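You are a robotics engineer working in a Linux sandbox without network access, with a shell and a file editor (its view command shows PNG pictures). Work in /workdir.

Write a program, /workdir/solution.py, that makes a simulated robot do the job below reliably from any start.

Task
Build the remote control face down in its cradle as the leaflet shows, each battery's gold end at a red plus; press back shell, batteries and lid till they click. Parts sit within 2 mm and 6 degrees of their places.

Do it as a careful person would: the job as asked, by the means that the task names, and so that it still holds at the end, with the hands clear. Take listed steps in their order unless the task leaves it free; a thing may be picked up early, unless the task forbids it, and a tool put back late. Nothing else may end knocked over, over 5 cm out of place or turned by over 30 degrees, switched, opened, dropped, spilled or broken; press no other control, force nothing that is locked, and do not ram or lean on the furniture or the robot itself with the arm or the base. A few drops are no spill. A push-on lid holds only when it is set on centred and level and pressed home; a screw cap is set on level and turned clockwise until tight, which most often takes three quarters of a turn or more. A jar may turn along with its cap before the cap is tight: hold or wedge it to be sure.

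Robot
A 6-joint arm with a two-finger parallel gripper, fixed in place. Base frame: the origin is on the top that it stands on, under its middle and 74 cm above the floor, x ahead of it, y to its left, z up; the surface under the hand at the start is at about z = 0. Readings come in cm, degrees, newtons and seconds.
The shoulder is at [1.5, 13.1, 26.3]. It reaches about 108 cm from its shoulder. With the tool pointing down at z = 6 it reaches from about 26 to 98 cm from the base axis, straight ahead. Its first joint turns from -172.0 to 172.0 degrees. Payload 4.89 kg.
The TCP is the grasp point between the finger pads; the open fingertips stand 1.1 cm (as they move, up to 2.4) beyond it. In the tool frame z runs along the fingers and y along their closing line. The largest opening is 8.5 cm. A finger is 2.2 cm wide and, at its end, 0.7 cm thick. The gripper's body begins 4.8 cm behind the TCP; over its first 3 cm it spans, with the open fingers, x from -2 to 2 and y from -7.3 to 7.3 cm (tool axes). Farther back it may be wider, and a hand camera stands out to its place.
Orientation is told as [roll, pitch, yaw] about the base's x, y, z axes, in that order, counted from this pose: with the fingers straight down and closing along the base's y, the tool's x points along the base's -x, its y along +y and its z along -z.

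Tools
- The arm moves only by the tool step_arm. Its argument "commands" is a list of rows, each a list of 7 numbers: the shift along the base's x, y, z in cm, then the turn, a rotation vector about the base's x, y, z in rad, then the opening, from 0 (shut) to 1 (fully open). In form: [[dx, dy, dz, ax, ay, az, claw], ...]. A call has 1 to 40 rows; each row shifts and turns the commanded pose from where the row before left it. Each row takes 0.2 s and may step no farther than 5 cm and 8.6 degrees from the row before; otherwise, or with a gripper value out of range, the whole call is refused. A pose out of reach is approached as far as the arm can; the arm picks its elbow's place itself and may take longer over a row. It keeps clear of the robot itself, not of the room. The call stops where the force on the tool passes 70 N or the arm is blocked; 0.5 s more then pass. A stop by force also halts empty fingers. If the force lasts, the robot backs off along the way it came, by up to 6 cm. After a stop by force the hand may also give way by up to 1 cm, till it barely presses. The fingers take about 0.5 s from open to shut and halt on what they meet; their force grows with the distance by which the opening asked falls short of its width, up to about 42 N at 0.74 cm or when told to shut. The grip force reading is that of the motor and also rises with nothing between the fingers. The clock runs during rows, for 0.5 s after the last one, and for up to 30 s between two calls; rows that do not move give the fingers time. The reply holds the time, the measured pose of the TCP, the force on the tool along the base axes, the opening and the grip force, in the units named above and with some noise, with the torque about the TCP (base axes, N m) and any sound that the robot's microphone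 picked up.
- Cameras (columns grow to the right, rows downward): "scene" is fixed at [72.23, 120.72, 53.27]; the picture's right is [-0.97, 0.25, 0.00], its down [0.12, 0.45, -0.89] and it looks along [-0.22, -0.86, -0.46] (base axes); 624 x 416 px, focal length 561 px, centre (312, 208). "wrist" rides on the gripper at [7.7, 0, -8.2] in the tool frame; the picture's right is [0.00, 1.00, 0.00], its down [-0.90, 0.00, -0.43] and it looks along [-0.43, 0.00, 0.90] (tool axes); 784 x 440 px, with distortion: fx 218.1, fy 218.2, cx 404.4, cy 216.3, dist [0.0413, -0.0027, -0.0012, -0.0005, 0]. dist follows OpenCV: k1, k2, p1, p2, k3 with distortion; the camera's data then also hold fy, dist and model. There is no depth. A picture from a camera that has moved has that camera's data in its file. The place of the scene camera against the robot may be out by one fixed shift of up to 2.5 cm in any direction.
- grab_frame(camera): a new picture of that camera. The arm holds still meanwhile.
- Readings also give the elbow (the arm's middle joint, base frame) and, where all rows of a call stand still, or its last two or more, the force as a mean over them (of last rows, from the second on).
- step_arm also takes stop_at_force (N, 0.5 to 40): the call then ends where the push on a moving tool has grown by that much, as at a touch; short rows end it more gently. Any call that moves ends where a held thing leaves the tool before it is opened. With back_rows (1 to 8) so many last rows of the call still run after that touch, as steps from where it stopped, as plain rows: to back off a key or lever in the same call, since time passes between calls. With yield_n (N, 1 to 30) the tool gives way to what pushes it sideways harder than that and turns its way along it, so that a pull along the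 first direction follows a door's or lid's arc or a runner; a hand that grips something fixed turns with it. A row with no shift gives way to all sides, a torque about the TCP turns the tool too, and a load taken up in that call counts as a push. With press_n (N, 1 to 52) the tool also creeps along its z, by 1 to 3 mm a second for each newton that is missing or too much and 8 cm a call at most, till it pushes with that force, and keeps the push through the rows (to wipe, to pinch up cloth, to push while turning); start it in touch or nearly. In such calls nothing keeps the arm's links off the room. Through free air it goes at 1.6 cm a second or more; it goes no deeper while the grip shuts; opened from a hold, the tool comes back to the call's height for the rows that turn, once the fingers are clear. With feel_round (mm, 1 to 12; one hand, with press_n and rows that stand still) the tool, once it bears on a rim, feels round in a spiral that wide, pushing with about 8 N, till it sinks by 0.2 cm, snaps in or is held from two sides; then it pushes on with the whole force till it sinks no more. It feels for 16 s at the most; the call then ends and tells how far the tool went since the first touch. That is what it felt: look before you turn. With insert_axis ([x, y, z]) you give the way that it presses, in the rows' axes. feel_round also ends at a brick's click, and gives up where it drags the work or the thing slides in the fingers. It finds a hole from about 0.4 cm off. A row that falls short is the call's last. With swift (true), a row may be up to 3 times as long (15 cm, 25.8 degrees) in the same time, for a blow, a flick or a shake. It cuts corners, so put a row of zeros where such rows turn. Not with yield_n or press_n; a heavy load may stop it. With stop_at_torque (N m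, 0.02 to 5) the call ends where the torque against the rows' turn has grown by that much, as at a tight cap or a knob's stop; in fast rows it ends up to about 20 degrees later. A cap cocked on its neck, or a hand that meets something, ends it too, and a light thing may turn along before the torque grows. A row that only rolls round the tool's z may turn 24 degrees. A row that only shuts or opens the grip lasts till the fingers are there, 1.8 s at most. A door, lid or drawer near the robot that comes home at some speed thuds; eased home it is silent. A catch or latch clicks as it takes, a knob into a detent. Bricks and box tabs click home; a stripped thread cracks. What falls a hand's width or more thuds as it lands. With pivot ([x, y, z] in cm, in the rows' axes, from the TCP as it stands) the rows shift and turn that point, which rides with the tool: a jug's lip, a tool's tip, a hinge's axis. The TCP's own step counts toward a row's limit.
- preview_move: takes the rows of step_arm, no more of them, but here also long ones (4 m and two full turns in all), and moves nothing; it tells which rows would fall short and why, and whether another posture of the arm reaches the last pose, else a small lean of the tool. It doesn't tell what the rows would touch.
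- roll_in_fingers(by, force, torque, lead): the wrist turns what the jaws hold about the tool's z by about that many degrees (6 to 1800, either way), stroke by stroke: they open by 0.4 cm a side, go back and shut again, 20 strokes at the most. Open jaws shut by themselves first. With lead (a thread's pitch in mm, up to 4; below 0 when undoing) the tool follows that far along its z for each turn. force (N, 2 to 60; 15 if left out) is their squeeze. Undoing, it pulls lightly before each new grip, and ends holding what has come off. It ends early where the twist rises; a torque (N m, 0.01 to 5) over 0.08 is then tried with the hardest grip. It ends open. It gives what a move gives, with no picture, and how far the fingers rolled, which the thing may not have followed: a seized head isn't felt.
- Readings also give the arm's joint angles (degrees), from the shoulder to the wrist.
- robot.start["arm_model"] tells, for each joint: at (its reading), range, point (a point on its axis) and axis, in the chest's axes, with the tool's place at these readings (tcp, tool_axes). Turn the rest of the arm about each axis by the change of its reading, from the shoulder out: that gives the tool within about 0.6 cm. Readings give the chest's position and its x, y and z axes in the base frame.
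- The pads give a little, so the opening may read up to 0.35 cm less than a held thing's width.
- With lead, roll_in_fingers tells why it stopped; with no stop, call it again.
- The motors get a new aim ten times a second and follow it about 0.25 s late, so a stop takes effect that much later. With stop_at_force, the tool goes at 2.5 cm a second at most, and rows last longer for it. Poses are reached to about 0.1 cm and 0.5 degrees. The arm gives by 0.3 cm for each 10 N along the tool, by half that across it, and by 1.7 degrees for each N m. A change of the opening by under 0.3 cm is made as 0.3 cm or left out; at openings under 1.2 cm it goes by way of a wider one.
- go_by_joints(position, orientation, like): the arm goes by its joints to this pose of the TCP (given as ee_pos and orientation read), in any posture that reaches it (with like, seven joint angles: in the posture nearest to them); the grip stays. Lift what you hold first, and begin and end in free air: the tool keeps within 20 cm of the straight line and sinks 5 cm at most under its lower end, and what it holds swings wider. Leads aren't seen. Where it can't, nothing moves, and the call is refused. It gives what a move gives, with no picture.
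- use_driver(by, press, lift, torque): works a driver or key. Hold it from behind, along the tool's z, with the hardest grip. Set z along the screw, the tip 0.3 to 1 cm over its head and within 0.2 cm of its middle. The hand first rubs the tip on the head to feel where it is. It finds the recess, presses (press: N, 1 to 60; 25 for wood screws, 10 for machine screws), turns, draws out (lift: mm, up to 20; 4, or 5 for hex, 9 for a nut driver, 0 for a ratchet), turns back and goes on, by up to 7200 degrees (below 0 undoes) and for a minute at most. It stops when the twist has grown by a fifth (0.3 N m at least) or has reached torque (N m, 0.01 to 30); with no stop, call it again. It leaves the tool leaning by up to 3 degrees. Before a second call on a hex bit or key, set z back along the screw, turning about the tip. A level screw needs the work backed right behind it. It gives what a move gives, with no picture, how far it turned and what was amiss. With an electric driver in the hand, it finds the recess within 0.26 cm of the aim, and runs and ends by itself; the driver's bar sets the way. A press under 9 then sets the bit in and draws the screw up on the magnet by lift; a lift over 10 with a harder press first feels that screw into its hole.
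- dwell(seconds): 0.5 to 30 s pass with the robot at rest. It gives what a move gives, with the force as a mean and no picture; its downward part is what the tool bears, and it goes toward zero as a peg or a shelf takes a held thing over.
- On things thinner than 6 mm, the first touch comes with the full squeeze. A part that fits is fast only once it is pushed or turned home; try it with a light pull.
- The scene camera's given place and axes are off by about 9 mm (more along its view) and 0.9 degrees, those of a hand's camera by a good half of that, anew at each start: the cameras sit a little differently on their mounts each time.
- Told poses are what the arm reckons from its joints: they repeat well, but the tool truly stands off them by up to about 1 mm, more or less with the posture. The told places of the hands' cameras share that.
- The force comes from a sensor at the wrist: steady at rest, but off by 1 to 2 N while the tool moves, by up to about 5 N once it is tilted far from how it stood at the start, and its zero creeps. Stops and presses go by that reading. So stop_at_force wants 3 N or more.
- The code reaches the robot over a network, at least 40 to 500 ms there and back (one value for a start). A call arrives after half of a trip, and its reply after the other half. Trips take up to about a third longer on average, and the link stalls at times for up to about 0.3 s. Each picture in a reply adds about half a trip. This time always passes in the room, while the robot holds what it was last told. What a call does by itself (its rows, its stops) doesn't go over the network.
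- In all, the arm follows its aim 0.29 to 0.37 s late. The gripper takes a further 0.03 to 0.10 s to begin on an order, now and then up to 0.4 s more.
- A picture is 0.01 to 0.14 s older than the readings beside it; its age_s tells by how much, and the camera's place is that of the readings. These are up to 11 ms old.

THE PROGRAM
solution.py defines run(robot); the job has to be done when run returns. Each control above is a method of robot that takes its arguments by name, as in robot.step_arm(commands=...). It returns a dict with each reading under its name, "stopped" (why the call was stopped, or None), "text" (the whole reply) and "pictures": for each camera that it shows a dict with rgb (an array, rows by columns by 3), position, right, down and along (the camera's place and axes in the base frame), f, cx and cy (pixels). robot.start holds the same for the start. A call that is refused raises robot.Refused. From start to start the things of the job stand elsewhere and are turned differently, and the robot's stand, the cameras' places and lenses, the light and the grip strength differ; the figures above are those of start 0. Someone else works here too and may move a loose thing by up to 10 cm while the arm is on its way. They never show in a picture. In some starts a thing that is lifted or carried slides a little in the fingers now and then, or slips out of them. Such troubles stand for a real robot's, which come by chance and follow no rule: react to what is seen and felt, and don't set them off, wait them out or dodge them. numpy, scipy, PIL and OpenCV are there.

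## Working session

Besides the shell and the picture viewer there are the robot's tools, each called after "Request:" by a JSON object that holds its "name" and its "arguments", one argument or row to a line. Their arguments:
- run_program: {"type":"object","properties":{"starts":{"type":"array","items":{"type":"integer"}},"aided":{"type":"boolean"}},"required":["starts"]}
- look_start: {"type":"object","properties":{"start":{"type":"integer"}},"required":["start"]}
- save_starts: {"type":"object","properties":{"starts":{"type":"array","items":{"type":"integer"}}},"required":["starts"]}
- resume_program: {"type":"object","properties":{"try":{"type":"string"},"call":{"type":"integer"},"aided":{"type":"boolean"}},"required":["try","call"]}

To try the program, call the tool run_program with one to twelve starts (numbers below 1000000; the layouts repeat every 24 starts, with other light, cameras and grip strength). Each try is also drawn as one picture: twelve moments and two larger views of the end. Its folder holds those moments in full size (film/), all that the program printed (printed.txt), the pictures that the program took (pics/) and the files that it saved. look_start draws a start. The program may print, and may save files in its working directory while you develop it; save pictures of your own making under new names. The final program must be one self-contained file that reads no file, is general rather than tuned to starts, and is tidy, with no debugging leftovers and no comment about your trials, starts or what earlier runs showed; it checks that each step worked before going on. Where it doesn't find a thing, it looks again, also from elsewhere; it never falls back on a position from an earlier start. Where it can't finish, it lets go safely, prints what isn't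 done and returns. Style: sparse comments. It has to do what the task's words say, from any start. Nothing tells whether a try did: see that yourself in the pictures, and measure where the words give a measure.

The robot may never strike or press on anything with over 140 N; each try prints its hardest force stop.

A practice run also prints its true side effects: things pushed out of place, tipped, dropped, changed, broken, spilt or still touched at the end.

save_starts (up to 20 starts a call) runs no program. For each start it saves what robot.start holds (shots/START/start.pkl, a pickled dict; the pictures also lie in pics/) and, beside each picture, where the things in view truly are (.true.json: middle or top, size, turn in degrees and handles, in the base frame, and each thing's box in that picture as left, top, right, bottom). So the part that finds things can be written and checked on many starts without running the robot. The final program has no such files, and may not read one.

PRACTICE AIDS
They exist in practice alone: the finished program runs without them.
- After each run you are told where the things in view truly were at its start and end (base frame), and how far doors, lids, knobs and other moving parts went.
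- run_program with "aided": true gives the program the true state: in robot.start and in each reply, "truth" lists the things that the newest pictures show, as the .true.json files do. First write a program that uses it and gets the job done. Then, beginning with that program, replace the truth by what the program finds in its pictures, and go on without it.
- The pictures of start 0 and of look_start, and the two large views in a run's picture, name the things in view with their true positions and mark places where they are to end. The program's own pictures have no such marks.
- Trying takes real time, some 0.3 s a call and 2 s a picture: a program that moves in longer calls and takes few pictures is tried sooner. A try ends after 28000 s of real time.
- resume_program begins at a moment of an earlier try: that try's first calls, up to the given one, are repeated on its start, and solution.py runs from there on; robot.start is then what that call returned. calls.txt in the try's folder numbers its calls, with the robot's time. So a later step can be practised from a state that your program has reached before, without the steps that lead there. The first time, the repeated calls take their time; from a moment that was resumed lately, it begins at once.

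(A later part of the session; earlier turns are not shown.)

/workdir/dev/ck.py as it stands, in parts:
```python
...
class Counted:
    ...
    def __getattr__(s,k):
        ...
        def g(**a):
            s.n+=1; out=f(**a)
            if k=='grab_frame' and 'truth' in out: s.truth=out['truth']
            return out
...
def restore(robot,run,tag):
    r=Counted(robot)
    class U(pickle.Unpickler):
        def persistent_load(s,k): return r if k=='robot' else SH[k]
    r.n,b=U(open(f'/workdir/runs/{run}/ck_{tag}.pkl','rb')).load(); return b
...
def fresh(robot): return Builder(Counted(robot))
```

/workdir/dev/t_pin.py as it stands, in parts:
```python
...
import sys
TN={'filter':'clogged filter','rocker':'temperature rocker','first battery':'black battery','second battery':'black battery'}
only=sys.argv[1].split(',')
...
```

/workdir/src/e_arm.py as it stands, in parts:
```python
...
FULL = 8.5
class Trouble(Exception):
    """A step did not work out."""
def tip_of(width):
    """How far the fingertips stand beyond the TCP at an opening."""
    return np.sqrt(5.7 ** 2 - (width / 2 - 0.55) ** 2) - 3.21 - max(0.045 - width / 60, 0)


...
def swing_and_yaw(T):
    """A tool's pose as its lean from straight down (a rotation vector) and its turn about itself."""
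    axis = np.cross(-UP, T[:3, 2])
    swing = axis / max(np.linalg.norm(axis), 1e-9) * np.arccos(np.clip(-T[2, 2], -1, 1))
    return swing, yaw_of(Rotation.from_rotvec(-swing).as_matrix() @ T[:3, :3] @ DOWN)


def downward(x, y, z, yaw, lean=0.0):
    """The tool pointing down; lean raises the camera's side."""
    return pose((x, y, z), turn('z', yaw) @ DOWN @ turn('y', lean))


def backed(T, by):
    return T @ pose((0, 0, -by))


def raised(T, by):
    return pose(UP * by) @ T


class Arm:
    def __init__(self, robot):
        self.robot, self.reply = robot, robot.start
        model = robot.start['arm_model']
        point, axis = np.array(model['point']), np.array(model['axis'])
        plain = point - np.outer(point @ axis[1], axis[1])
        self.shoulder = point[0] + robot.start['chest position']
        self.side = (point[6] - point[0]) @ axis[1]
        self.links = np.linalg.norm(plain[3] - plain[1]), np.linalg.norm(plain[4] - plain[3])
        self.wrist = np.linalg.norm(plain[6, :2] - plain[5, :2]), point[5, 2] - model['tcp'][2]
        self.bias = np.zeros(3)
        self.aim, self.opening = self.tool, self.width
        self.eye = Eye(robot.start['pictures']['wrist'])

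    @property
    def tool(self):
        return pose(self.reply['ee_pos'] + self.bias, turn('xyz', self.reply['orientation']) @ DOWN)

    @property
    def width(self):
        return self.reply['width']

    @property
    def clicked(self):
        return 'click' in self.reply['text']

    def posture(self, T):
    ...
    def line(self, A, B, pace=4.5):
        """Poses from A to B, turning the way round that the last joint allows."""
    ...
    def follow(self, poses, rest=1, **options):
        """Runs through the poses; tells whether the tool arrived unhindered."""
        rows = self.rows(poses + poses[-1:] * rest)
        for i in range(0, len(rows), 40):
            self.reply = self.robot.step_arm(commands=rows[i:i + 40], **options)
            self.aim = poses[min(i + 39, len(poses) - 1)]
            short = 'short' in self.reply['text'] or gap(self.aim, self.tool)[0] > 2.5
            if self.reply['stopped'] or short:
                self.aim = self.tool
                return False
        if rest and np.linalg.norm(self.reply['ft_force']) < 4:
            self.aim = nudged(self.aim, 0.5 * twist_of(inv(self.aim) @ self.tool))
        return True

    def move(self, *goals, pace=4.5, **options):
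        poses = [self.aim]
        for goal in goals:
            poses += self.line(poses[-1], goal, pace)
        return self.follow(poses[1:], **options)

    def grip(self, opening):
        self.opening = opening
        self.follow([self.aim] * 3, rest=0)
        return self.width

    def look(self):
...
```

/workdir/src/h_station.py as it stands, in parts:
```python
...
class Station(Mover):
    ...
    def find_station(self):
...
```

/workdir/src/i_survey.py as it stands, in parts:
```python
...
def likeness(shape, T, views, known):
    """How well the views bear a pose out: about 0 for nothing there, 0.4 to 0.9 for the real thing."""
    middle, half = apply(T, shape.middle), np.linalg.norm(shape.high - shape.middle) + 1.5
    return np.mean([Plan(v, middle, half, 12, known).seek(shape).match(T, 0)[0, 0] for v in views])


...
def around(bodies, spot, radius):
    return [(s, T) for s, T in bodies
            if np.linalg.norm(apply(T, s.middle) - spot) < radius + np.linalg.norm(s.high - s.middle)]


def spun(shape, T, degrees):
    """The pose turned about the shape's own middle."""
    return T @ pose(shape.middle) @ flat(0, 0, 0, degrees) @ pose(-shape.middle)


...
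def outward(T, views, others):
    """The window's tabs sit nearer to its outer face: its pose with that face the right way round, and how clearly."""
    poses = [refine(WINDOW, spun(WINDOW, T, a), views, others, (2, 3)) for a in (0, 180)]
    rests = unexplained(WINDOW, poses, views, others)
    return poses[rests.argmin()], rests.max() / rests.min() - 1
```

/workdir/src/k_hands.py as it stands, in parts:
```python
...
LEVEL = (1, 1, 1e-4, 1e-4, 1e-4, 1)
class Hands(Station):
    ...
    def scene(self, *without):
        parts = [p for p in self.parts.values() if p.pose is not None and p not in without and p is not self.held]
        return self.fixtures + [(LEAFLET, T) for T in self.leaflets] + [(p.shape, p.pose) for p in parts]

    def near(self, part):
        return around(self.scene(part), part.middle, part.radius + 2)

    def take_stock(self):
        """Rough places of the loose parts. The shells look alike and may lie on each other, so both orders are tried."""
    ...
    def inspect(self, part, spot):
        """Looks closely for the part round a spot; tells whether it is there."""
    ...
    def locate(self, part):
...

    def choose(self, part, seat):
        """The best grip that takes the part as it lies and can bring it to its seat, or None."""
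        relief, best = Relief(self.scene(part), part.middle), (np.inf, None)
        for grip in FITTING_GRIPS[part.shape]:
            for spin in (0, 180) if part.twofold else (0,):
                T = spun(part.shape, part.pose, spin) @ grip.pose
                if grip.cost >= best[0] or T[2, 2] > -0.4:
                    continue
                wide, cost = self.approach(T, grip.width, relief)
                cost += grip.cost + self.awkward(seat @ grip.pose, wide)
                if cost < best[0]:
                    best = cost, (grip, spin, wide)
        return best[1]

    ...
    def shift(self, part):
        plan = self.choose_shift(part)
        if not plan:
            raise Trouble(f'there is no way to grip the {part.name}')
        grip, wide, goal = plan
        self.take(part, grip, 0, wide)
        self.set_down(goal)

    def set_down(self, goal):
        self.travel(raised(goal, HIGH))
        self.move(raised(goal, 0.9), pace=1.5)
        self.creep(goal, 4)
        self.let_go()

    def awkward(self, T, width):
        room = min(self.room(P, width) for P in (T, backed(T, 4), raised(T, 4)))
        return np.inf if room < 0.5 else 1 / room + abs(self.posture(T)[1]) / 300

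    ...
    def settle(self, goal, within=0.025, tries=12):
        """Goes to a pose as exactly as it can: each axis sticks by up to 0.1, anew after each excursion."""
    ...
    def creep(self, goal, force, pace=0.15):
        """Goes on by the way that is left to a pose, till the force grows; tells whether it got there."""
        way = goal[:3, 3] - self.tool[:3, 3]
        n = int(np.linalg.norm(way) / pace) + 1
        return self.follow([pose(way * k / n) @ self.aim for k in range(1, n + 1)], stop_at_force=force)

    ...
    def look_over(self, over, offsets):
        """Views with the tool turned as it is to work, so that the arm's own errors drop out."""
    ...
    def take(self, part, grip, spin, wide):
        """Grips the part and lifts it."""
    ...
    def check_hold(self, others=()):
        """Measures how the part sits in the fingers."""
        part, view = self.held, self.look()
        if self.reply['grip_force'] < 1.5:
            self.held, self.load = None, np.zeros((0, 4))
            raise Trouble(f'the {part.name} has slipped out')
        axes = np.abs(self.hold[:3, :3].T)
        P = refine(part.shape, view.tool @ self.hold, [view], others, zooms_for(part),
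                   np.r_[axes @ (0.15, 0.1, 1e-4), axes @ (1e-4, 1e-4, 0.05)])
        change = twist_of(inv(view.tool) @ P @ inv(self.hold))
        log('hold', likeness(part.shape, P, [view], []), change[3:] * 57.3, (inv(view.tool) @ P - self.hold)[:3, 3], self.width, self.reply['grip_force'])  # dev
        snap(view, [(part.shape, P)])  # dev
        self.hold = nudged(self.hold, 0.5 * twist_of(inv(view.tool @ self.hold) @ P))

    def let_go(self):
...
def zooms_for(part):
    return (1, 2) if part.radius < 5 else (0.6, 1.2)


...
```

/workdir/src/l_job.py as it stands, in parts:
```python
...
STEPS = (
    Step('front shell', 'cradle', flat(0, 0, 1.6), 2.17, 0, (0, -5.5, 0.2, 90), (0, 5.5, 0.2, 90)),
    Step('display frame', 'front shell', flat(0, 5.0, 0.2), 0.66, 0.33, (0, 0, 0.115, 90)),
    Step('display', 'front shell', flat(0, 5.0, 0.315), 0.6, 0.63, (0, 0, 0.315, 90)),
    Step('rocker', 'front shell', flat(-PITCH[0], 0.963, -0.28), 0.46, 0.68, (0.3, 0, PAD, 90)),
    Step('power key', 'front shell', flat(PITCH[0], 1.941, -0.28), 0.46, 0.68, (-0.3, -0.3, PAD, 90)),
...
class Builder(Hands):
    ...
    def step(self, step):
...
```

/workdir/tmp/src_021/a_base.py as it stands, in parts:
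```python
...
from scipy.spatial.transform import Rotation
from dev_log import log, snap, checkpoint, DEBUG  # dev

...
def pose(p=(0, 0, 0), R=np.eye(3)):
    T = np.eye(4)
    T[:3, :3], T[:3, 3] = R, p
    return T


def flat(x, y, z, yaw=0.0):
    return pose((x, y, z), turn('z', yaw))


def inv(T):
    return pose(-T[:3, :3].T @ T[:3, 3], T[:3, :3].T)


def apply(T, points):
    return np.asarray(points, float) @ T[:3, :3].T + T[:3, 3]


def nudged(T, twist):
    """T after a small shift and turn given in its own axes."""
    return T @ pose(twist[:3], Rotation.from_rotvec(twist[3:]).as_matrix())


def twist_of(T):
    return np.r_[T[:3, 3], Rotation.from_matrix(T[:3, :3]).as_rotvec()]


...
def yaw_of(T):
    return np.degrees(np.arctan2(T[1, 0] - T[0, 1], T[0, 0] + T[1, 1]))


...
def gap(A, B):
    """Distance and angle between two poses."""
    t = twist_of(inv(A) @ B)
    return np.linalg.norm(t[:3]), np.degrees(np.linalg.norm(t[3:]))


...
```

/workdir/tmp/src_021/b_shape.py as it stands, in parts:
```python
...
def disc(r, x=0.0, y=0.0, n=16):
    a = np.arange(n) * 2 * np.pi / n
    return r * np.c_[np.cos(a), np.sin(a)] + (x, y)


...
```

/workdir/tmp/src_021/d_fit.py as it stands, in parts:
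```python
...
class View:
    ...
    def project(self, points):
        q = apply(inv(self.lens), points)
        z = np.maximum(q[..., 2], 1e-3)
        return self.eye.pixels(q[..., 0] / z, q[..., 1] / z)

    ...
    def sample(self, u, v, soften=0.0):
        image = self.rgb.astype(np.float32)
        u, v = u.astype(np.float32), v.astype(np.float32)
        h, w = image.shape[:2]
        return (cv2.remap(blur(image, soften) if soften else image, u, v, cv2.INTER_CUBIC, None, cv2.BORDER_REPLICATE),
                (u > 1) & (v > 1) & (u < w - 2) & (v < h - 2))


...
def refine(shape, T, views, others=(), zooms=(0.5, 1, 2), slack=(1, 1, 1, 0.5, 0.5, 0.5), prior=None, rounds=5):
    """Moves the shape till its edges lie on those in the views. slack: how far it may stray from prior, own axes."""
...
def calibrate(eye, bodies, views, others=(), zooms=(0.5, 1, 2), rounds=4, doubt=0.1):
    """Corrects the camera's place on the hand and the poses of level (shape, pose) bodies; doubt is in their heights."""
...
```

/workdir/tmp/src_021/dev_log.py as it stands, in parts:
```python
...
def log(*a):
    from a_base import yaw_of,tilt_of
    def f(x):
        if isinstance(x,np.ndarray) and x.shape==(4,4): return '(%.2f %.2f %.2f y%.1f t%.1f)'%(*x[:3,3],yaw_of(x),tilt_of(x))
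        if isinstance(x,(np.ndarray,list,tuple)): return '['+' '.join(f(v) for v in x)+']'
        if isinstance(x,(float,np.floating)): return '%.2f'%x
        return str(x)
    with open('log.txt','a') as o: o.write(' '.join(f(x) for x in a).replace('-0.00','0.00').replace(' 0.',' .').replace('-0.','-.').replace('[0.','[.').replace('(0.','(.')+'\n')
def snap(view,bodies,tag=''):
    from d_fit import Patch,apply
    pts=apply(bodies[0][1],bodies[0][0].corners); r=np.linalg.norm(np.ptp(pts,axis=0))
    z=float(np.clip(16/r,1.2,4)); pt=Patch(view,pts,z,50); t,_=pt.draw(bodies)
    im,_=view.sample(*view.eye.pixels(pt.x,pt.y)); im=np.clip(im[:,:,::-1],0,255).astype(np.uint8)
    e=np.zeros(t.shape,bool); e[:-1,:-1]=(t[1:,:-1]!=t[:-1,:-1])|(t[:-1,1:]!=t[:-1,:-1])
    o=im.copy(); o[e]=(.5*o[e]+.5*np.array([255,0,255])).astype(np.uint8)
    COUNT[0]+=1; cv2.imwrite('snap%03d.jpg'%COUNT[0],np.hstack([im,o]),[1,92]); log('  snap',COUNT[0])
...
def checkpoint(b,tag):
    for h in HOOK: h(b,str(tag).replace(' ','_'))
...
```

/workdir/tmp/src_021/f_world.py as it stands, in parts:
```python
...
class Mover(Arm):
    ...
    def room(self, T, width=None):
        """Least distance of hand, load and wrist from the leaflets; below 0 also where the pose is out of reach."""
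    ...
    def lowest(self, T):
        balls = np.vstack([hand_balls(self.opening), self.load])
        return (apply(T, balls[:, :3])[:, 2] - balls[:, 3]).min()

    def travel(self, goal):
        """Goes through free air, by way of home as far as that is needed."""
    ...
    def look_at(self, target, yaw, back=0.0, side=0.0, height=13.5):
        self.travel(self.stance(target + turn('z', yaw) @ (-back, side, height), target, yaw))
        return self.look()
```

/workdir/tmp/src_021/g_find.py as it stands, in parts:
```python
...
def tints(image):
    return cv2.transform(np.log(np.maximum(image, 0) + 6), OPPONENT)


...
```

View /workdir/tmp/s.png

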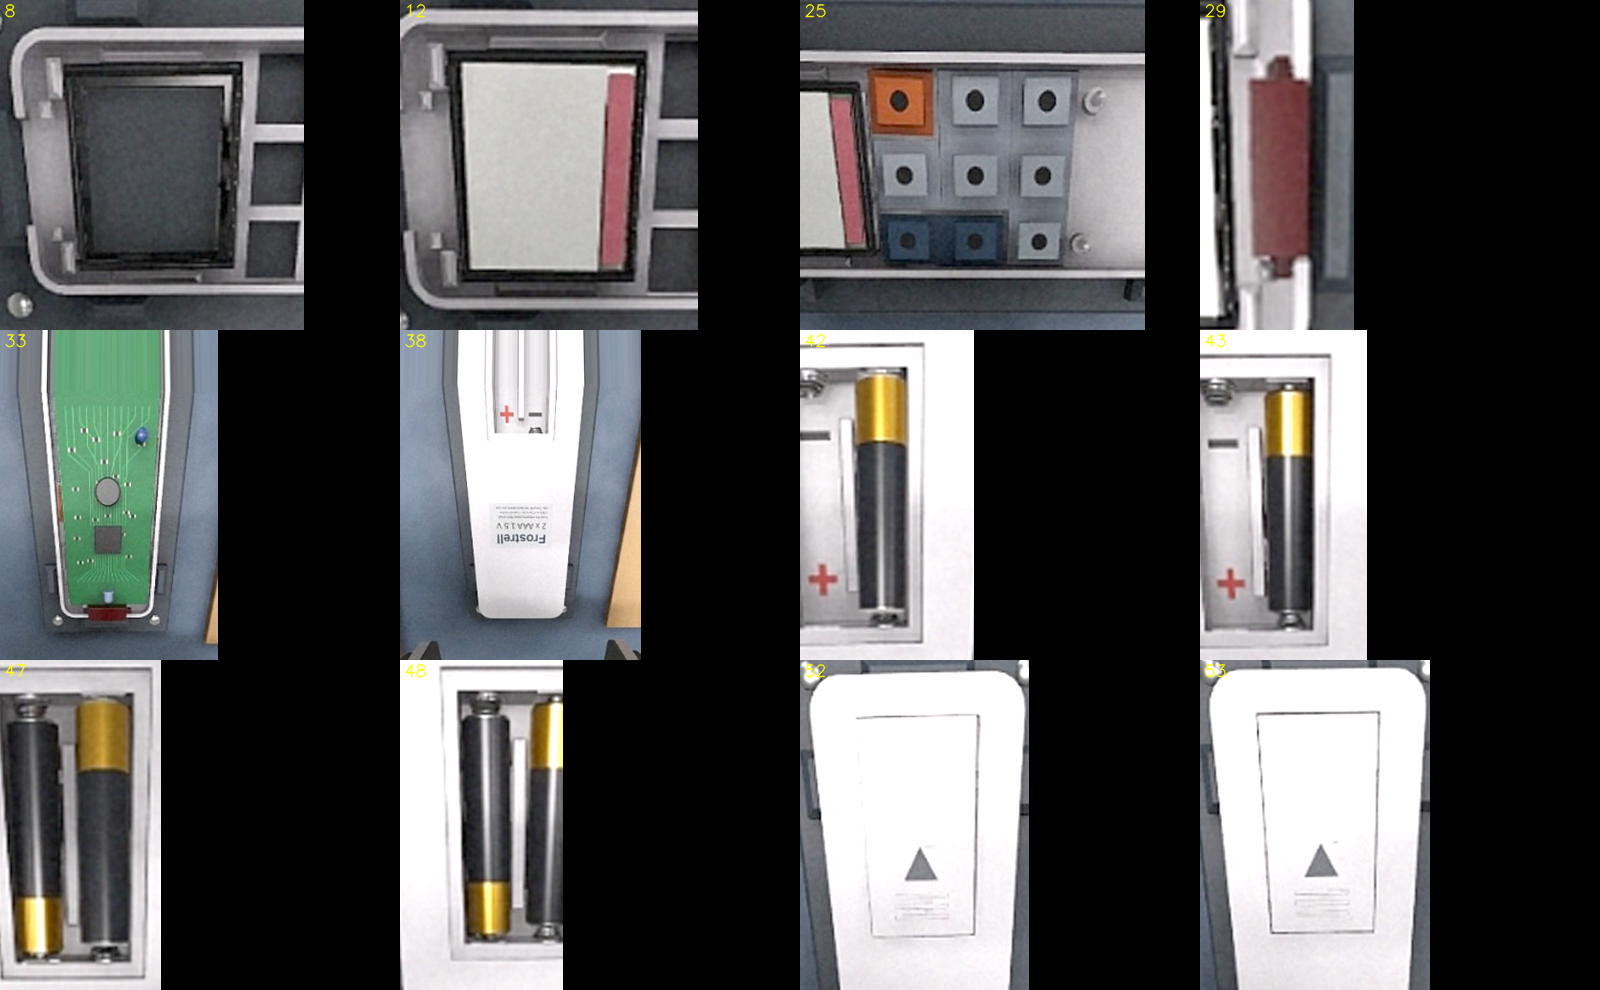

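```bash
cd /workdir; python - <<'E'
s=open('dev/ck.py').read()
s=s.replace("""            if k=='grab_frame'""","""            with open('texts.txt','a') as o: o.write(f'{s.n} {k} '+' | '.join(l for l in out['text'].split('\\n') if not l.startswith(('time_s','ee_pos','orientation','ft_force','mean force','torque','width','grip_force','joint angles','elbow','joints allow','chest')))+' '+str([q for q in out if q not in ('text','stopped','time_s','ee_pos','orientation','ft_force','mean force','torque','width','grip_force','joint angles','elbow','pictures','truth','chest position','chest axes')])+'\\n')
            if k=='grab_frame'""")
open('dev/ck.py','w').write(s)
E
cat > solution.py <<'E'
import sys; sys.path[:0]=['/workdir/src','/workdir/dev']
from ck import *
def run(robot):
    b=restore(robot,'027_start216','back_shell')
    for s in STEPS[8:]: b.step(s)
E
```

```text
(no output)
```

Request:
{"name": "resume_program", "arguments": {
  "try": "027_start216",
  "call": 450,
  "aided": true
}}

```text
start 216: the program ran to its end; ended at 988 s after 246 calls; force stops 0; side effects: none; picture: runs/028_start216/film.png
truly, at the start (base frame, cm): front shell middle [54.9, 52.3, 0.6], turned 115.0 degrees; display frame middle [75.5, 41.2, 1.7], turned -138.0 degrees; display middle [70.2, 46.4, 1.7], turned -133.0 degrees; key mat middle [49.6, -0.7, 0.4], turned -86.0 degrees; temperature rocker middle [45.6, 42.7, 0.4], turned -23.0 degrees; power key middle [86.7, 50.8, 0.4], turned 141.0 degrees; infrared window middle [29.1, 20.0, 0.6], turned 19.0 degrees; circuit board middle [50.6, 15.6, 2.1], turned -144.0 degrees; back shell middle [74.5, 57.9, 0.8], turned -119.0 degrees; black battery middle [40.7, 15.6, 1.5], turned 28.0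 degrees; black battery middle [34.6, 29.8, 0.5], turned 65.0 degrees; battery lid middle [44.3, 7.2, 1.7], turned -142.0 degrees; filter cassette leaflet middle [34.1, -31.3, 13.3], turned -135.0 degrees; parts board middle [44.7, 14.8, 0.8], turned -142.0 degrees; remote control leaflet middle [76.6, 12.1, 13.3], turned -129.0 degrees; clogged filter middle [29.3, 5.4, 0.8], turned -45.0 degrees
truly, at the end (base frame, cm): front shell middle [55.8, 30.5, 2.2], turned -135.0 degrees; back shell middle [55.8, 30.5, 3.0], turned -135.0 degrees; battery lid middle [52.6, 33.6, 3.7], turned -135.0 degrees; parts board middle [67.9, 41.4, 0.8], turned -135.0 degrees; parts board middle [44.8, 14.8, 0.8], turned -142.0 degrees; remote control leaflet middle [76.6, 12.1, 13.3], turned -129.0 degrees; clogged filter middle [29.3, 5.4, 0.8], turned -45.0 degrees
```

```bash
cd /workdir; cut -d' ' -f2- runs/028_start216/texts.txt | sed 's/[0-9.]\+/N/g' | sort | uniq -c | cut -c1-420; dev/L | grep -E "press|touch|stuck|check|put"
```

```text
     59 grab_frame taken ['taken']
    170 step_arm  ["joints allow a turn about the tool's z of"]
      4 step_arm heard: snap ["joints allow a turn about the tool's z of", 'heard']
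     12 step_arm stopped in row N: the force on the tool changed by as much as was asked; the commanded pose now lies on the row's line, as far along as the tool got ["joints allow a turn about the tool's z of", 'stopped in row N']
      1 step_arm the tool went since the first touch: [N, -N, -N] | stopped in row N: it sank and bears again, or is held from two sides; the commanded pose is now the measured one ["joints allow a turn about the tool's z of", 'the tool went since the first touch', 'stopped in row N']
== checkpoint back_shell call 450
stuck .33
put True (-.02 .22 .06 y2.8 t1.0) -.10 [-1.20 1.10 .00]
touch .01 [-.60 .60 1.20]
press 15 -.05 [-1.60 .80 14.30] False
press 30 -.10 [-6.30 -.20 31.50] False
press 42 -.22 [-9.50 -1.70 42.00] False
press 52 -.23 [-14.90 -2.40 52.30] False
touch -.11 [-.60 .30 .40]
touch -.11 [-.30 .50 .80]
press 15 -.07 [-3.40 .20 14.70] False
press 30 -.10 [-7.10 -3.10 31.30] False
press 42 -.12 [-11.10 -4.10 43.60] False
press 52 -.12 [-14.00 -5.40 53.60] False
touch -.13 [-.10 .70 .80]
== checkpoint first_battery call 520
put False (.00 .00 1.14 y0.1 t0.1) 1.10 [-.50 .50 -.70]
touch .35 [-.70 .60 -.30]
press 15 -.50 [-.90 1.00 13.80] False
press 30 -.54 [-6.50 -1.40 31.20] False
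press 42 -.55 [-9.40 -.40 43.20] False
press 52 -.56 [-9.80 -2.50 52.30] False
touch -.12 [-.30 .90 .10]
== checkpoint second_battery call 584
put False (.03 -.02 1.09 y-.2 t0.2) 1.10 [-.60 .60 .40]
touch .28 [-.30 .40 .10]
press 15 -.41 [-2.40 .60 16.70] False
press 30 -.43 [-6.70 -.90 31.50] False
press 42 -.44 [-9.30 -2.10 41.70] False
press 52 -.45 [-11.70 -3.40 51.50] False
touch -.11 [-.60 .90 .90]
== checkpoint battery_lid call 640
put False (.01 .02 .53 y0.2 t0.0) .48 [-.20 .50 .00]
touch .08 [-.20 .70 .90]
press 15 -.10 [-1.00 -.70 14.90] False
press 30 -.22 [-5.10 -3.30 29.40] False
press 42 -.24 [-8.80 -5.10 42.00] False
press 52 -.25 [-11.60 -4.10 52.00] False
touch -.06 [-.20 .60 .80]
```

```bash
cd /workdir
python - <<'E'
def sub(f,a,b):
    s=open('src/'+f).read(); assert a in s,(f,a); open('src/'+f,'w').write(s.replace(a,b))
sub('e_arm.py','''    @property
    def clicked(self):
        return 'click' in self.reply['text']

''','')
sub('e_arm.py','''        self.bias = np.zeros(3)
''','''        self.bias, self.clicked = np.zeros(3), False
''')
sub('e_arm.py','''            self.aim = poses[min''','''            self.clicked |= any(sound in str(self.reply.get('heard')) for sound in ('snap', 'click'))
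            if 'heard' in self.reply: log('heard', self.reply['heard'])  # dev
            self.aim = poses[min''')
sub('k_hands.py','''        self.hold = nudged(self.hold, 0.5''','''        if np.abs(change[:2]).max() > 0.15:  # dev
            Q = refine(part.shape, P, [view], others, zooms_for(part))  # dev
            log('!SLID', likeness(part.shape, Q, [view], []), twist_of(inv(view.tool) @ Q @ inv(self.hold))[3:] * 57.3, (inv(view.tool) @ Q - self.hold)[:3, 3])  # dev
        self.hold = nudged(self.hold, 0.5''')
E
cat > src/l_job.py <<'E'
from k_hands import *  # dev


# ---------------------------------------------------------------- the job

class Step:
    """A part, what it goes into and its seat there. rim: the height at which it may first meet something;
    floor: the least height for the fingertips; tops: points on it, with the tool's yaw, to feel or press it at;
    proud: how far it stands out till it is clicked home."""

    def __init__(self, name, into, seat, rim, floor, *tops, proud=0.0):
        self.name, self.into, self.seat, self.rim, self.floor, self.proud = name, into, seat, rim, floor, proud
        self.tops = [downward(*top) for top in tops]


CASE_STEPS = (
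    Step('front shell', 'cradle', flat(0, 0, 1.6), 2.17, 0, (0, -5.5, 0.2, 90), (0, 5.5, 0.2, 90)),
    Step('display frame', 'front shell', flat(0, 5.0, 0.2), 0.66, 0.33, (0, 0, 0.09, 90)),
    Step('display', 'front shell', flat(0, 5.0, 0.3), 0.6, 0.63, (0, 0, 0.3, 90)),
    Step('rocker', 'front shell', flat(-PITCH[0], 0.963, -0.26), 0.46, 0.68, (0.3, 0, PAD, 90)),
    Step('power key', 'front shell', flat(PITCH[0], 1.941, -0.26), 0.46, 0.68, (-0.3, -0.3, PAD, 90)),
    Step('key mat', 'front shell', flat(0, -0.014, -0.26), 0.46, 0.68, (0.3, -1, PAD, 90)),
    Step('infrared window', 'front shell', flat(0, 7.715, 0.2), 0.94, 0.68, (0, 0.3, 1.15, 0)),
    Step('circuit board', 'front shell', flat(0, 1.79, 0.65), 1.25, 0, (0, -3.9, 0.13, 90), (0, 3.5, 0.13, 0)),
    Step('back shell', 'front shell', flat(0, 0, 0.58), 1.35, 0, (0, 0, 1.6, 90), proud=0.12))
LID_STEP = Step('battery lid', 'back shell', flat(0, BAY, 1.45), 1.6, 1.64, (0, 0, 0.15, 90), proud=0.12)


def battery_step(name, side, plus):
    """side: which half of the bay; plus: the end of that half that has the red plus."""
    return Step(name, 'back shell', flat(0.71 * side, BAY, 0.87, 90 - 90 * plus), 2.1, 1.65,
                (-0.3 * side * plus, 0, 0.51, 90), proud=0.42)


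class Builder(Hands):
    def base(self, step):
        return self.cradle if step.into == 'cradle' else self.parts[step.into].pose

    def seat(self, step):
        return self.base(step) @ step.seat

    def put(self, step):
        def tool_at(z):
            return self.base(step) @ raised(step.seat, z - step.seat[2, 3]) @ inv(self.hold)

        part, rest = self.held, step.seat[2, 3] + step.proud
        self.travel(tool_at(step.rim + 3.5))
        self.move(tool_at(step.rim + 1.8), pace=1.5)
        self.check_hold(around(self.scene(), self.seat(step)[:3, 3], 6))
        tips = apply(step.seat @ inv(self.hold), (0, 0, tip_of(self.width)))[2]
        end = max(step.seat[2, 3] + step.floor - tips, rest - 0.1)
        self.settle(tool_at(max(step.rim + 0.15, end + 0.03)))
        if end < step.rim:
            self.creep(raised(self.tool, tool_at(end)[2, 3] - self.tool[2, 3]), 6)
            if self.tool[2, 3] > tool_at(max(end, rest))[2, 3] + 0.2:
                log('!stuck', self.tool[2, 3] - tool_at(max(end, rest))[2, 3])  # dev
                self.follow([self.aim] * 2, rest=0, press_n=8, feel_round=3)
                log(self.reply.get('the tool went since the first touch'), str(self.reply['stopped'])[:40])  # dev
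                self.aim = self.tool
        snap(self.look(), [(part.shape, self.tool @ self.hold)])  # dev
        log('put', inv(self.seat(step)) @ self.tool @ self.hold, end - step.seat[2, 3], self.reply['ft_force'])  # dev
        self.let_go()

    def sighted(self, step, rise):
        """The likeness and pose of the part, taken to lie level at so much above its seat."""
        part, seat = self.parts[step.name], raised(self.seat(step), rise)
        part.pose, self.opening = seat, FULL
        over = raised(pose(seat[:3, 3], downward(0, 0, 0, swing_and_yaw(self.aim)[1])[:3, :3]), 5.5)
        self.travel(over)
        views = self.look_over(over, ((-3, 3.5), (-3, -3.5), (-7, 0)))
        P = refine(part.shape, seat, views, self.near(part), zooms_for(part), LEVEL)
        score = likeness(part.shape, P, views, [])
        log('sighted', score, inv(seat) @ P)  # dev
        snap(views[-1], [(part.shape, P)])  # dev
        return score, P

    def touch(self, T, opening=0.0):
        """Brings the fingertips down on the point of a pose; gives how much higher than that they meet something."""
        self.opening = opening
        tips = min((backed(T @ flat(0, 0, 0, a), tip_of(opening)) for a in (0, 180)),
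                   key=lambda P: self.awkward(P, opening) + gap(P, self.aim)[1] / 90)
        self.travel(raised(tips, 3))
        self.move(raised(tips, 0.9), pace=1.5, rest=2)
        self.creep(raised(tips, -0.5), 3, 0.12)
        log('touch', self.tool[2, 3] - tips[2, 3])  # dev
        return self.tool[2, 3] - tips[2, 3]

    def back_off(self):
        self.move(raised(self.aim, 3.5), pace=1.5)
        self.aim = self.tool

    def height(self, T):
        height = self.touch(T)
        self.back_off()
        return height

    def press_home(self, step):
        """Presses harder and harder till the part clicks; tells whether it is home."""
        top = self.seat(step) @ step.tops[0]
        if self.touch(top) < step.proud + 0.15:
            for force in (15, 30, 42, 52):
                if not self.clicked:
                    self.follow([self.aim] * 8, rest=0, press_n=force)
                    log('press', force, self.tool[2, 3] - self.aim[2, 3])  # dev
        self.back_off()
        return abs(self.height(top)) < (0.15 if self.clicked else 0.05)

    def coax(self, step, radius):
        """Drags a part that sits a little off into its seat under a light press, and rubs it round there."""
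        part, seat = self.parts[step.name], self.seat(step)
        here = flat(*part.pose[:2, 3], seat[2, 3], yaw_of(part.pose))
        self.touch(raised(here @ step.tops[0], step.proud + 0.3))
        goal = seat @ inv(here) @ self.aim
        ring = [pose((x, y, 0)) @ goal for x, y in disc(radius, n=12)]
        self.follow(self.line(self.aim, goal, 0.08) + ring + ring[:4] + [goal], press_n=4)
        log('!coax', inv(seat) @ here, self.tool[2, 3] - goal[2, 3])  # dev
        self.aim = self.tool
        self.back_off()

    def secure(self, step):
        """Checks that the part sits in its seat and helps it in; tells whether that came about."""
        part, seat = self.parts[step.name], self.seat(step)
        for radius in (0.15, 0.25, 0.3, None):
            score, P = self.sighted(step, step.proud * (not self.clicked))
            far, askew = np.linalg.norm((P - seat)[:2, 3]), gap(P, seat)[1]
            if score > 0.12 and far < 0.17 and askew < 4.5:
                if part.shape is FRONT:
                    heights = [self.height(P @ top) for top in step.tops]
                    if np.ptp(heights) < 0.08 and abs(heights[0]) < 0.3:
                        part.pose = P
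                        return True
                elif self.press_home(step) if step.proud else all(abs(self.height(seat @ top)) < 0.11 for top in step.tops):
                    part.pose = seat
                    return True
            part.pose = P
            if not self.inspect(part, part.middle) and score < 0.12:
                return False
            if part.twofold and gap(part.pose, seat)[1] > 90:
                part.pose = spun(part.shape, part.pose, 180)
            far, askew = gap(part.pose, seat)
            if radius is None or far > 1.2 or askew > 30:
                return False
            self.coax(step, radius)

    def gauge(self):
        """Sets the camera right against the seated front shell, whose height is felt."""
        front = self.parts['front shell']
        rise = self.touch(front.pose @ downward(0, -5.5, 0.2, 90), 2.5)
        self.back_off()
        self.opening, views = FULL, []
        for yaw in (0, 180):
            for x, y, z in ((0, 2, 4.2), (0, -4, 7), (6, -3, 6), (7, 4, 4.2), (-2, 6, 5.5)):
                T = front.pose @ flat(0, y, 0, yaw) @ downward(x, 0, z, 0)
                if self.room(T) > 1:
                    self.travel(T)
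                    views.append(self.look())
        old = self.eye.fix.copy()  # dev
        front.pose, = calibrate(self.eye, [(FRONT, raised(front.pose, rise))], views, self.fixtures,
                                (0.3, 0.6, 1.2, 1.2), doubt=1e-4)
        log('gauge', len(views), rise, twist_of(inv(old) @ self.eye.fix) * (1, 1, 1, 57.3, 57.3, 57.3), inv(self.cradle) @ front.pose)  # dev
        self.cradle, *self.trays = [refine(s, flat(*T[:2, 3], 0, yaw_of(T)), self.close_views, (), (0.4, 0.8), LEVEL)
                                    for s, T in self.fixtures]

    def orient(self, part, grip, spin):
        """Settles which face of the infrared window is the outer one, from views along it."""
        over = raised(spun(WINDOW, part.pose, spin) @ grip.pose, 3.2)
        self.travel(raised(over, 1.5))
        views = self.look_over(over, ((0, 0), (-3, 0), (2, 0)))
        T, clear = outward(part.pose, views + part.views, self.near(part))
        log('outward', T, clear)  # dev
        part.pose = spun(WINDOW, part.pose, 180 * (gap(T, part.pose)[1] > 90))

    def attempt(self, step):
        part = self.parts[step.name]
        plan = self.choose(part, self.seat(step), part.twofold)
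        if plan and part.shape is WINDOW:
            self.orient(part, *plan[:2])
            plan = self.choose(part, self.seat(step), False)
        if not plan:
            self.shift(part)
            return False
        self.clicked = False
        self.take(part, *plan)
        self.put(step)
        return self.secure(step)

    def get_clear(self):
        """Sets down what is held and lifts the hand."""
        if self.held:
            self.set_down(self.origin)
        self.move(raised(self.aim, max(HIGH + 1 - self.lowest(self.aim), 0.5)), pace=1.5)

    def fit_in(self, step):
        checkpoint(self, step.name)  # dev
        part = self.parts[step.name]
        for _ in range(9):
            self.locate(part)
            try:
                part.seated = self.attempt(step)
            except Trouble as trouble:
                log('!TROUBLE', trouble)  # dev
                self.get_clear()
            if part.seated:
                return
        raise Trouble(f'the {part.name} does not go in')

    def plus_ends(self):
        """For each half of the battery bay, the end that shows the red plus."""
        back = self.parts['back shell'].pose
        view = self.look_at(apply(back, (0, BAY, 0.36)), yaw_of(back) + 90, 1, 0, 14)
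        marks = apply(back, [[(0.71 * side, BAY + 1.45 * end, 0.36) for end in SIDES] for side in SIDES])
        green = tints(view.sample(*view.project(marks), 1.0)[0])[..., 2]
        log('plus', green)  # dev
        return [SIDES[k] for k in green.argmin(1)]

    def build(self):
        self.find_station()
        self.take_stock()
        self.fit_in(CASE_STEPS[0])
        self.gauge()
        for step in CASE_STEPS[1:]:
            self.fit_in(step)
        for name, side, plus in zip(('first battery', 'second battery'), SIDES, self.plus_ends()):
            self.fit_in(battery_step(name, side, plus))
        self.fit_in(LID_STEP)


def run(robot):
    builder = Builder(robot)
    try:
        builder.build()
    except (Trouble, robot.Refused) as trouble:
        left = [name for name, part in builder.parts.items() if not part.seated and name != 'filter']
        print(f'Stopped: {trouble}. Not built in: {", ".join(left)}.')
    builder.get_clear()
    builder.move(raised(builder.aim, 10))
E
python - <<'E'
def sub(f,a,b):
    s=open('/workdir/src/'+f).read(); assert a in s,(f,a); open('/workdir/src/'+f,'w').write(s.replace(a,b))
sub('k_hands.py','def choose(self, part, seat):','def choose(self, part, seat, twofold):')
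sub('k_hands.py','for spin in (0, 180) if part.twofold else (0,):','for spin in (0, 180) if twofold else (0,):')
sub('l_job.py',"    builder = Builder(robot)\n","    builder = Builder(robot)\n    builder = BUILDER[0] if BUILDER else builder  # dev\n")
sub('l_job.py',"        print(f'Stopped","        log('!STOPPED', trouble)  # dev\n        print(f'Stopped")
sub('a_base.py',"DEBUG  # dev","DEBUG, BUILDER  # dev")
open('/workdir/src/dev_log.py','a').write("BUILDER=[]\n")
open('/workdir/dev/ck.py','a').write('''
def whole(robot):
    import traceback
    BUILDER[:]=[fresh(robot)]
    try: l_job.run(robot)
    except Exception: log('!CRASH',traceback.format_exc()[-600:]); raise
    log('END')
STEPS={s.name:s for s in (*CASE_STEPS,battery_step('first battery',-1,-1),battery_step('second battery',1,1),LID_STEP)}
def onward(robot,run,name,last='battery lid'):
    b=restore(robot,run,name.replace(' ','_')); names=list(STEPS)
    for n in names[names.index(name):names.index(last)+1]:
        b.fit_in(STEPS[n])
        if n=='front shell': b.gauge()
    return b
''')
E
cat > solution.py <<'E'
import sys; sys.path[:0]=['/workdir/src','/workdir/dev']
from ck import *
def run(robot):
    whole(robot)
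E
cat > dev/S <<'E'
#!/usr/bin/env python3
"""S [run number] : anomalies of each start of a batch"""
import sys,glob,re,os
runs=sorted(glob.glob('/workdir/runs/*')); n=sys.argv[1] if len(sys.argv)>1 else os.path.basename(runs[-1])[:3]
for r in sorted(glob.glob(f'/workdir/runs/{n}_*'),key=lambda r:int(r.split('start')[-1])):
    S=int(r.split('start')[-1]); out=[]; step=''; last=None; said=None
    try: L=open(r+'/log.txt').read().split('\n')
    except OSError: print(S,'no log'); continue
    for l in L:
        if l.startswith('== check'): step=l.split()[2]
        note=None
        if l.startswith('!'): note=l[1:100].replace('TROUBLE the ','T:').replace(step.replace('_',' '),'')
        elif l.startswith('shift'): note='shift'+(' NONE' if 'inf' in l else '')
        elif l.startswith('stock') and step: note='resurvey'
        elif l.startswith('heard') and 'snap' not in l: note=l
        elif l=='END': note='END'
        if note:
            if said!=step: out.append('['+step+']'); said=step
            out.append(note+';')
    print(f'{S}(L{S%24})',' '.join(out))
E
chmod +x dev/S; python -c "
import sys; sys.path[:0]=['src','dev']
import ck"
```

```text
(no output)
```

Request:
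{"name": "run_program", "arguments": {
  "starts": [48,49,50,51,52,53],
  "aided": true
}}

```text
start 48: the program ran to its end; ended at 956 s after 637 calls; force stops 0; side effects: none; picture: runs/029_start48/film.png
truly, at the start (base frame, cm): front shell middle [54.9, 52.3, 0.6], turned 115.0 degrees; display frame middle [75.5, 41.1, 1.7], turned -138.0 degrees; display middle [70.2, 46.4, 1.7], turned -133.0 degrees; key mat middle [49.6, -0.7, 0.4], turned -86.0 degrees; temperature rocker middle [45.6, 42.7, 0.4], turned -23.0 degrees; power key middle [86.7, 50.7, 0.4], turned 141.0 degrees; infrared window middle [29.1, 20.0, 0.6], turned 19.0 degrees; circuit board middle [50.6, 15.6, 2.1], turned -144.0 degrees; back shell middle [74.5, 57.9, 0.8], turned -119.0 degrees; black battery middle [40.7, 15.6, 1.5], turned 28.0 degrees; black battery middle [34.6, 29.8, 0.5], turned 65.0 degrees; battery lid middle [44.3, 7.2, 1.7], turned -142.0 degrees
truly, at the end (base frame, cm): front shell middle [55.8, 30.4, 2.2], turned -135.0 degrees; back shell middle [55.8, 30.4, 3.0], turned -135.0 degrees; black battery middle [53.0, 34.2, 3.1], turned 45.0 degrees; black battery middle [34.6, 29.8, 0.5], turned 65.0 degrees; battery lid middle [44.3, 7.2, 1.7], turned -142.0 degrees; parts board middle [68.0, 41.3, 0.8], turned -135.0 degrees; remote control leaflet middle [76.6, 12.1, 13.3], turned -129.0 degrees; parts board middle [44.7, 14.8, 0.8], turned -142.0 degrees
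Stopped: the first battery does not go in. Not built in: battery lid, first battery, second battery.

start 49: the program ran to its end; ended at 689 s after 453 calls; force stops 0; side effects: none; picture: runs/029_start49/film.png
truly, at the start (base frame, cm): front shell middle [79.0, -22.9, 1.2], turned 162.0 degrees; display frame middle [73.2, -22.5, 1.7], turned 173.0 degrees; display middle [73.8, -15.0, 1.7], turned 178.0 degrees; key mat middle [23.9, -22.4, 0.9], turned 14.0 degrees; temperature rocker middle [49.7, -5.6, 0.4], turned -84.0 degrees; power key middle [54.6, 2.7, 0.4], turned -95.0 degrees; infrared window middle [58.3, -1.3, 0.6], turned -159.0 degrees; circuit board middle [38.8, -17.5, 2.1], turned -170.0 degrees; back shell middle [92.0, -10.8, 0.8], turned 171.0 degrees; black battery middle [30.2, -15.3, 1.5], turned -168.0 degrees; black battery middle [24.5, -32.4, 0.5], turned -178.0 degrees; battery lid middle [29.5, -22.4, 1.7], turned -168.0 degrees; remote control leaflet middle [52.1, -47.7, 13.3], turned 175.0 degrees; parts board middle [68.4, -16.6, 0.8], turned 176.0 degrees; parts board middle [33.1, -15.6, 0.8], turned -168.0 degrees
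truly, at the end (base frame, cm): front shell middle [51.0, -17.9, 2.2], turned -180.0 degrees; display frame middle [50.9, -22.9, 2.0], turned 180.0 degrees; display middle [50.9, -22.9, 2.1], turned -180.0 degrees; key mat middle [23.9, -22.4, 0.9], turned 17.0 degrees; temperature rocker middle [52.7, -18.9, 1.8], turned 0.0 degrees; power key middle [49.2, -19.9, 1.8], turned -2.0 degrees; infrared window middle [58.3, -1.3, 0.6], turned -159.0 degrees; circuit board middle [38.8, -17.5, 2.1], turned -170.0 degrees; back shell middle [92.0, -10.8, 0.8], turned 171.0 degrees; black battery middle [30.2, -15.3, 1.5], turned -168.0 degrees; black battery middle [24.5, -32.4, 0.5], turned -178.0 degrees; battery lid middle [29.5, -22.4, 1.7], turned -168.0 degrees; clogged filter middle [14.5, -16.9, 0.8], turned -90.0 degrees; parts board middle [33.1, -15.6, 0.8], turned -168.0 degrees; dust screen middle [-8.0, -15.4, 3.1], turned -180.0 degrees; cassette frame middle [-8.0, -15.4, 2.8], turned -180.0 degrees
Stopped: the key mat does not go in. Not built in: circuit board, battery lid, back shell, key mat, infrared window, first battery, second battery.

start 50: the program ran to its end; ended at 928 s after 682 calls; force stops 0; side effects: none; picture: runs/029_start50/film.png
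truly, at the start (base frame, cm): front shell middle [64.6, 31.0, 2.0], turned 64.0 degrees; display frame middle [75.9, 25.7, 1.7], turned -142.0 degrees; display middle [71.0, 31.3, 1.8], turned -137.0 degrees; key mat middle [47.7, 36.6, 0.4], turned -173.0 degrees; temperature rocker middle [56.9, 23.9, 0.9], turned 124.0 degrees; power key middle [65.9, 25.9, 1.2], turned 57.0 degrees; infrared window middle [41.9, 23.8, 0.6], turned 24.0 degrees; circuit board middle [51.0, 2.7, 2.1], turned -140.0 degrees; back shell middle [78.5, 42.9, 0.8], turned 58.0 degrees; black battery middle [30.8, 13.1, 0.5], turned -132.0 degrees; black battery middle [34.3, 3.1, 1.3], turned -103.0 degrees; battery lid middle [45.3, -6.2, 1.7], turned -138.0 degrees
truly, at the end (base frame, cm): front shell middle [55.8, 16.3, 2.2], turned -135.0 degrees; back shell middle [55.8, 16.3, 3.0], turned -135.0 degrees; black battery middle [30.8, 13.1, 0.5], turned -132.0 degrees; black battery middle [53.0, 20.1, 3.1], turned 46.0 degrees; battery lid middle [45.3, -6.2, 1.7], turned -138.0 degrees; parts board middle [68.4, 26.4, 0.8], turned -139.0 degrees; parts board middle [45.1, 1.4, 0.8], turned -138.0 degrees; remote control leaflet middle [69.0, -10.1, 13.3], turned -144.0 degrees
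Stopped: the first battery does not go in. Not built in: battery lid, first battery, second battery.

start 51: the program ran to its end; ended at 218 s after 92 calls; force stops 0; side effects: none; picture: runs/029_start51/film.png
truly, at the start (base frame, cm): front shell middle [83.5, 38.6, 2.0], turned -136.0 degrees; display frame middle [79.5, 33.0, 1.7], turned -136.0 degrees; display middle [73.9, 38.1, 1.7], turned -131.0 degrees; key mat middle [51.2, 37.8, 0.4], turned -136.0 degrees; temperature rocker middle [59.3, 46.6, 0.4], turned 153.0 degrees; power key middle [78.7, 21.4, 0.4], turned 42.0 degrees; infrared window middle [44.1, 27.6, 0.6], turned 62.0 degrees; circuit board middle [52.3, 5.9, 2.1], turned -132.0 degrees; back shell middle [89.9, 44.3, 0.8], turned -44.0 degrees; black battery middle [31.0, 17.3, 0.5], turned 98.0 degrees; black battery middle [38.4, 0.9, 1.4], turned -118.0 degrees; battery lid middle [47.9, -3.7, 1.7], turned -130.0 degrees
truly, at the end (base frame, cm): front shell middle [83.5, 38.6, 2.0], turned -136.0 degrees; display frame middle [79.5, 33.0, 1.7], turned -136.0 degrees; display middle [73.9, 38.1, 1.7], turned -131.0 degrees; key mat middle [51.2, 37.8, 0.4], turned -136.0 degrees; temperature rocker middle [59.3, 46.6, 0.4], turned 153.0 degrees; power key middle [78.7, 21.4, 0.4], turned 42.0 degrees; infrared window middle [44.1, 27.6, 0.6], turned 62.0 degrees; circuit board middle [52.3, 5.9, 2.1], turned -132.0 degrees; back shell middle [89.9, 44.3, 0.8], turned -44.0 degrees; black battery middle [31.0, 17.3, 0.5], turned 98.0 degrees; black battery middle [38.4, 0.9, 1.4], turned -118.0 degrees; battery lid middle [47.9, -3.7, 1.7], turned -130.0 degrees; parts board middle [71.9, 32.9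, 0.8], turned -133.0 degrees; louvre bracket middle [109.0, 57.6, 2.3], turned -135.0 degrees; louvre bracket middle [112.6, 61.1, 2.3], turned -135.0 degrees; parts block middle [102.7, 67.5, 1.4], turned -135.0 degrees
Stopped: the front shell does not go in. Not built in: circuit board, battery lid, front shell, back shell, display, display frame, key mat, rocker, power key, infrared window, first battery, second battery.

start 52: the program ran to its end; ended at 489 s after 295 calls; force stops 0; side effects: none; picture: runs/029_start52/film.png
truly, at the start (base frame, cm): front shell middle [47.6, 42.9, 1.1], turned 128.0 degrees; display frame middle [78.8, 31.5, 1.7], turned -138.0 degrees; display middle [73.5, 36.8, 1.7], turned -133.0 degrees; key mat middle [43.7, 35.3, 0.4], turned -121.0 degrees; temperature rocker middle [67.1, 24.3, 1.2], turned 33.0 degrees; power key middle [68.3, 43.8, 0.8], turned -105.0 degrees; infrared window middle [35.8, 17.0, 0.6], turned -83.0 degrees; circuit board middle [53.5, 9.0, 2.1], turned -138.0 degrees; back shell middle [86.9, 46.8, 0.8], turned -89.0 degrees; black battery middle [38.6, 23.2, 0.5], turned 82.0 degrees; black battery middle [31.1, 25.8, 0.5], turned 171.0 degrees; battery lid middle [48.1, -0.1, 1.7], turned -136.0 degrees; parts board middle [47.7, 7.6, 0.8], turned -136.0 degrees; clogged filter middle [32.8, -5.2, 0.8], turned -45.0 degrees; parts board middle [71.2, 31.7, 0.8], turned -135.0 degrees; black thumb nut middle [22.9, -13.0, 5.0], turned -135.0 degrees
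truly, at the end (base frame, cm): front shell middle [59.3, 19.9, 2.2], turned -135.0 degrees; display frame middle [62.9, 16.4, 2.0], turned -135.0 degrees; display middle [62.9, 16.4, 2.1], turned -136.0 degrees; key mat middle [43.7, 35.3, 0.4], turned -121.0 degrees; temperature rocker middle [61.2, 20.5, 1.8], turned 46.0 degrees; power key middle [68.3, 43.8, 0.8], turned -105.0 degrees; infrared window middle [35.8, 17.0, 0.6], turned -83.0 degrees; circuit board middle [53.5, 9.0, 2.1], turned -138.0 degrees; back shell middle [86.9, 46.8, 0.8], turned -89.0 degrees; black battery middle [38.6, 23.2, 0.5], turned 82.0 degrees; black battery middle [31.1, 25.8, 0.5], turned 171.0 degrees; battery lid middle [48.1, -0.1, 1.7], turned -136.0 degrees; parts board middle [71.2, 31.7, 0.8], turned -135.0 degrees; brass thumb nut middle [98.0, 68.4, 2.2], turned -135.0 degrees; crank middle [93.3, 73.3, 3.8], turned -135.0 degrees; remote control leaflet middle [84.4, 6.7, 13.3], turned -120.0 degrees
Stopped: the power key does not go in. Not built in: circuit board, battery lid, back shell, key mat, power key, infrared window, first battery, second battery.

start 53: the program ran to its end; ended at 1066 s after 752 calls; force stops 0; side effects: none; picture: runs/029_start53/film.png
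truly, at the start (base frame, cm): front shell middle [43.3, 48.5, 1.0], turned -142.0 degrees; display frame middle [67.3, 41.9, 1.7], turned -134.0 degrees; display middle [61.7, 46.9, 1.7], turned -129.0 degrees; key mat middle [39.8, 32.1, 0.4], turned 144.0 degrees; temperature rocker middle [83.7, 28.3, 0.4], turned 107.0 degrees; power key middle [68.6, 18.2, 0.4], turned 165.0 degrees; infrared window middle [35.3, 22.3, 0.6], turned -11.0 degrees; circuit board middle [52.9, 10.5, 2.1], turned -125.0 degrees; back shell middle [87.7, 43.7, 0.8], turned -91.0 degrees; black battery middle [38.9, 10.6, 1.3], turned 126.0 degrees; black battery middle [32.6, 31.6, 0.5], turned -130.0 degrees; battery lid middle [49.7, 0.5, 1.7], turned -123.0 degrees; parts board middle [59.8, 41.6, 0.8], turned -131.0 degrees; parts board middle [47.6, 7.8, 0.8], turned -123.0 degrees; remote control leaflet middle [74.2, -0.2, 13.3], turned -137.0 degrees
truly, at the end (base frame, cm): front shell middle [55.8, 23.4, 2.2], turned -135.0 degrees; back shell middle [55.8, 23.4, 3.0], turned -135.0 degrees; black battery middle [53.0, 27.1, 3.1], turned 46.0 degrees; black battery middle [52.2, 25.9, 3.2], turned -134.0 degrees; battery lid middle [49.7, 0.5, 1.7], turned -123.0 degrees; parts board middle [59.8, 41.6, 0.8], turned -131.0 degrees; parts board middle [47.6, 7.8, 0.8], turned -123.0 degrees; remote control leaflet middle [74.2, -0.2, 13.3], turned -137.0 degrees
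Stopped: the second battery does not go in. Not built in: battery lid, second battery.
```

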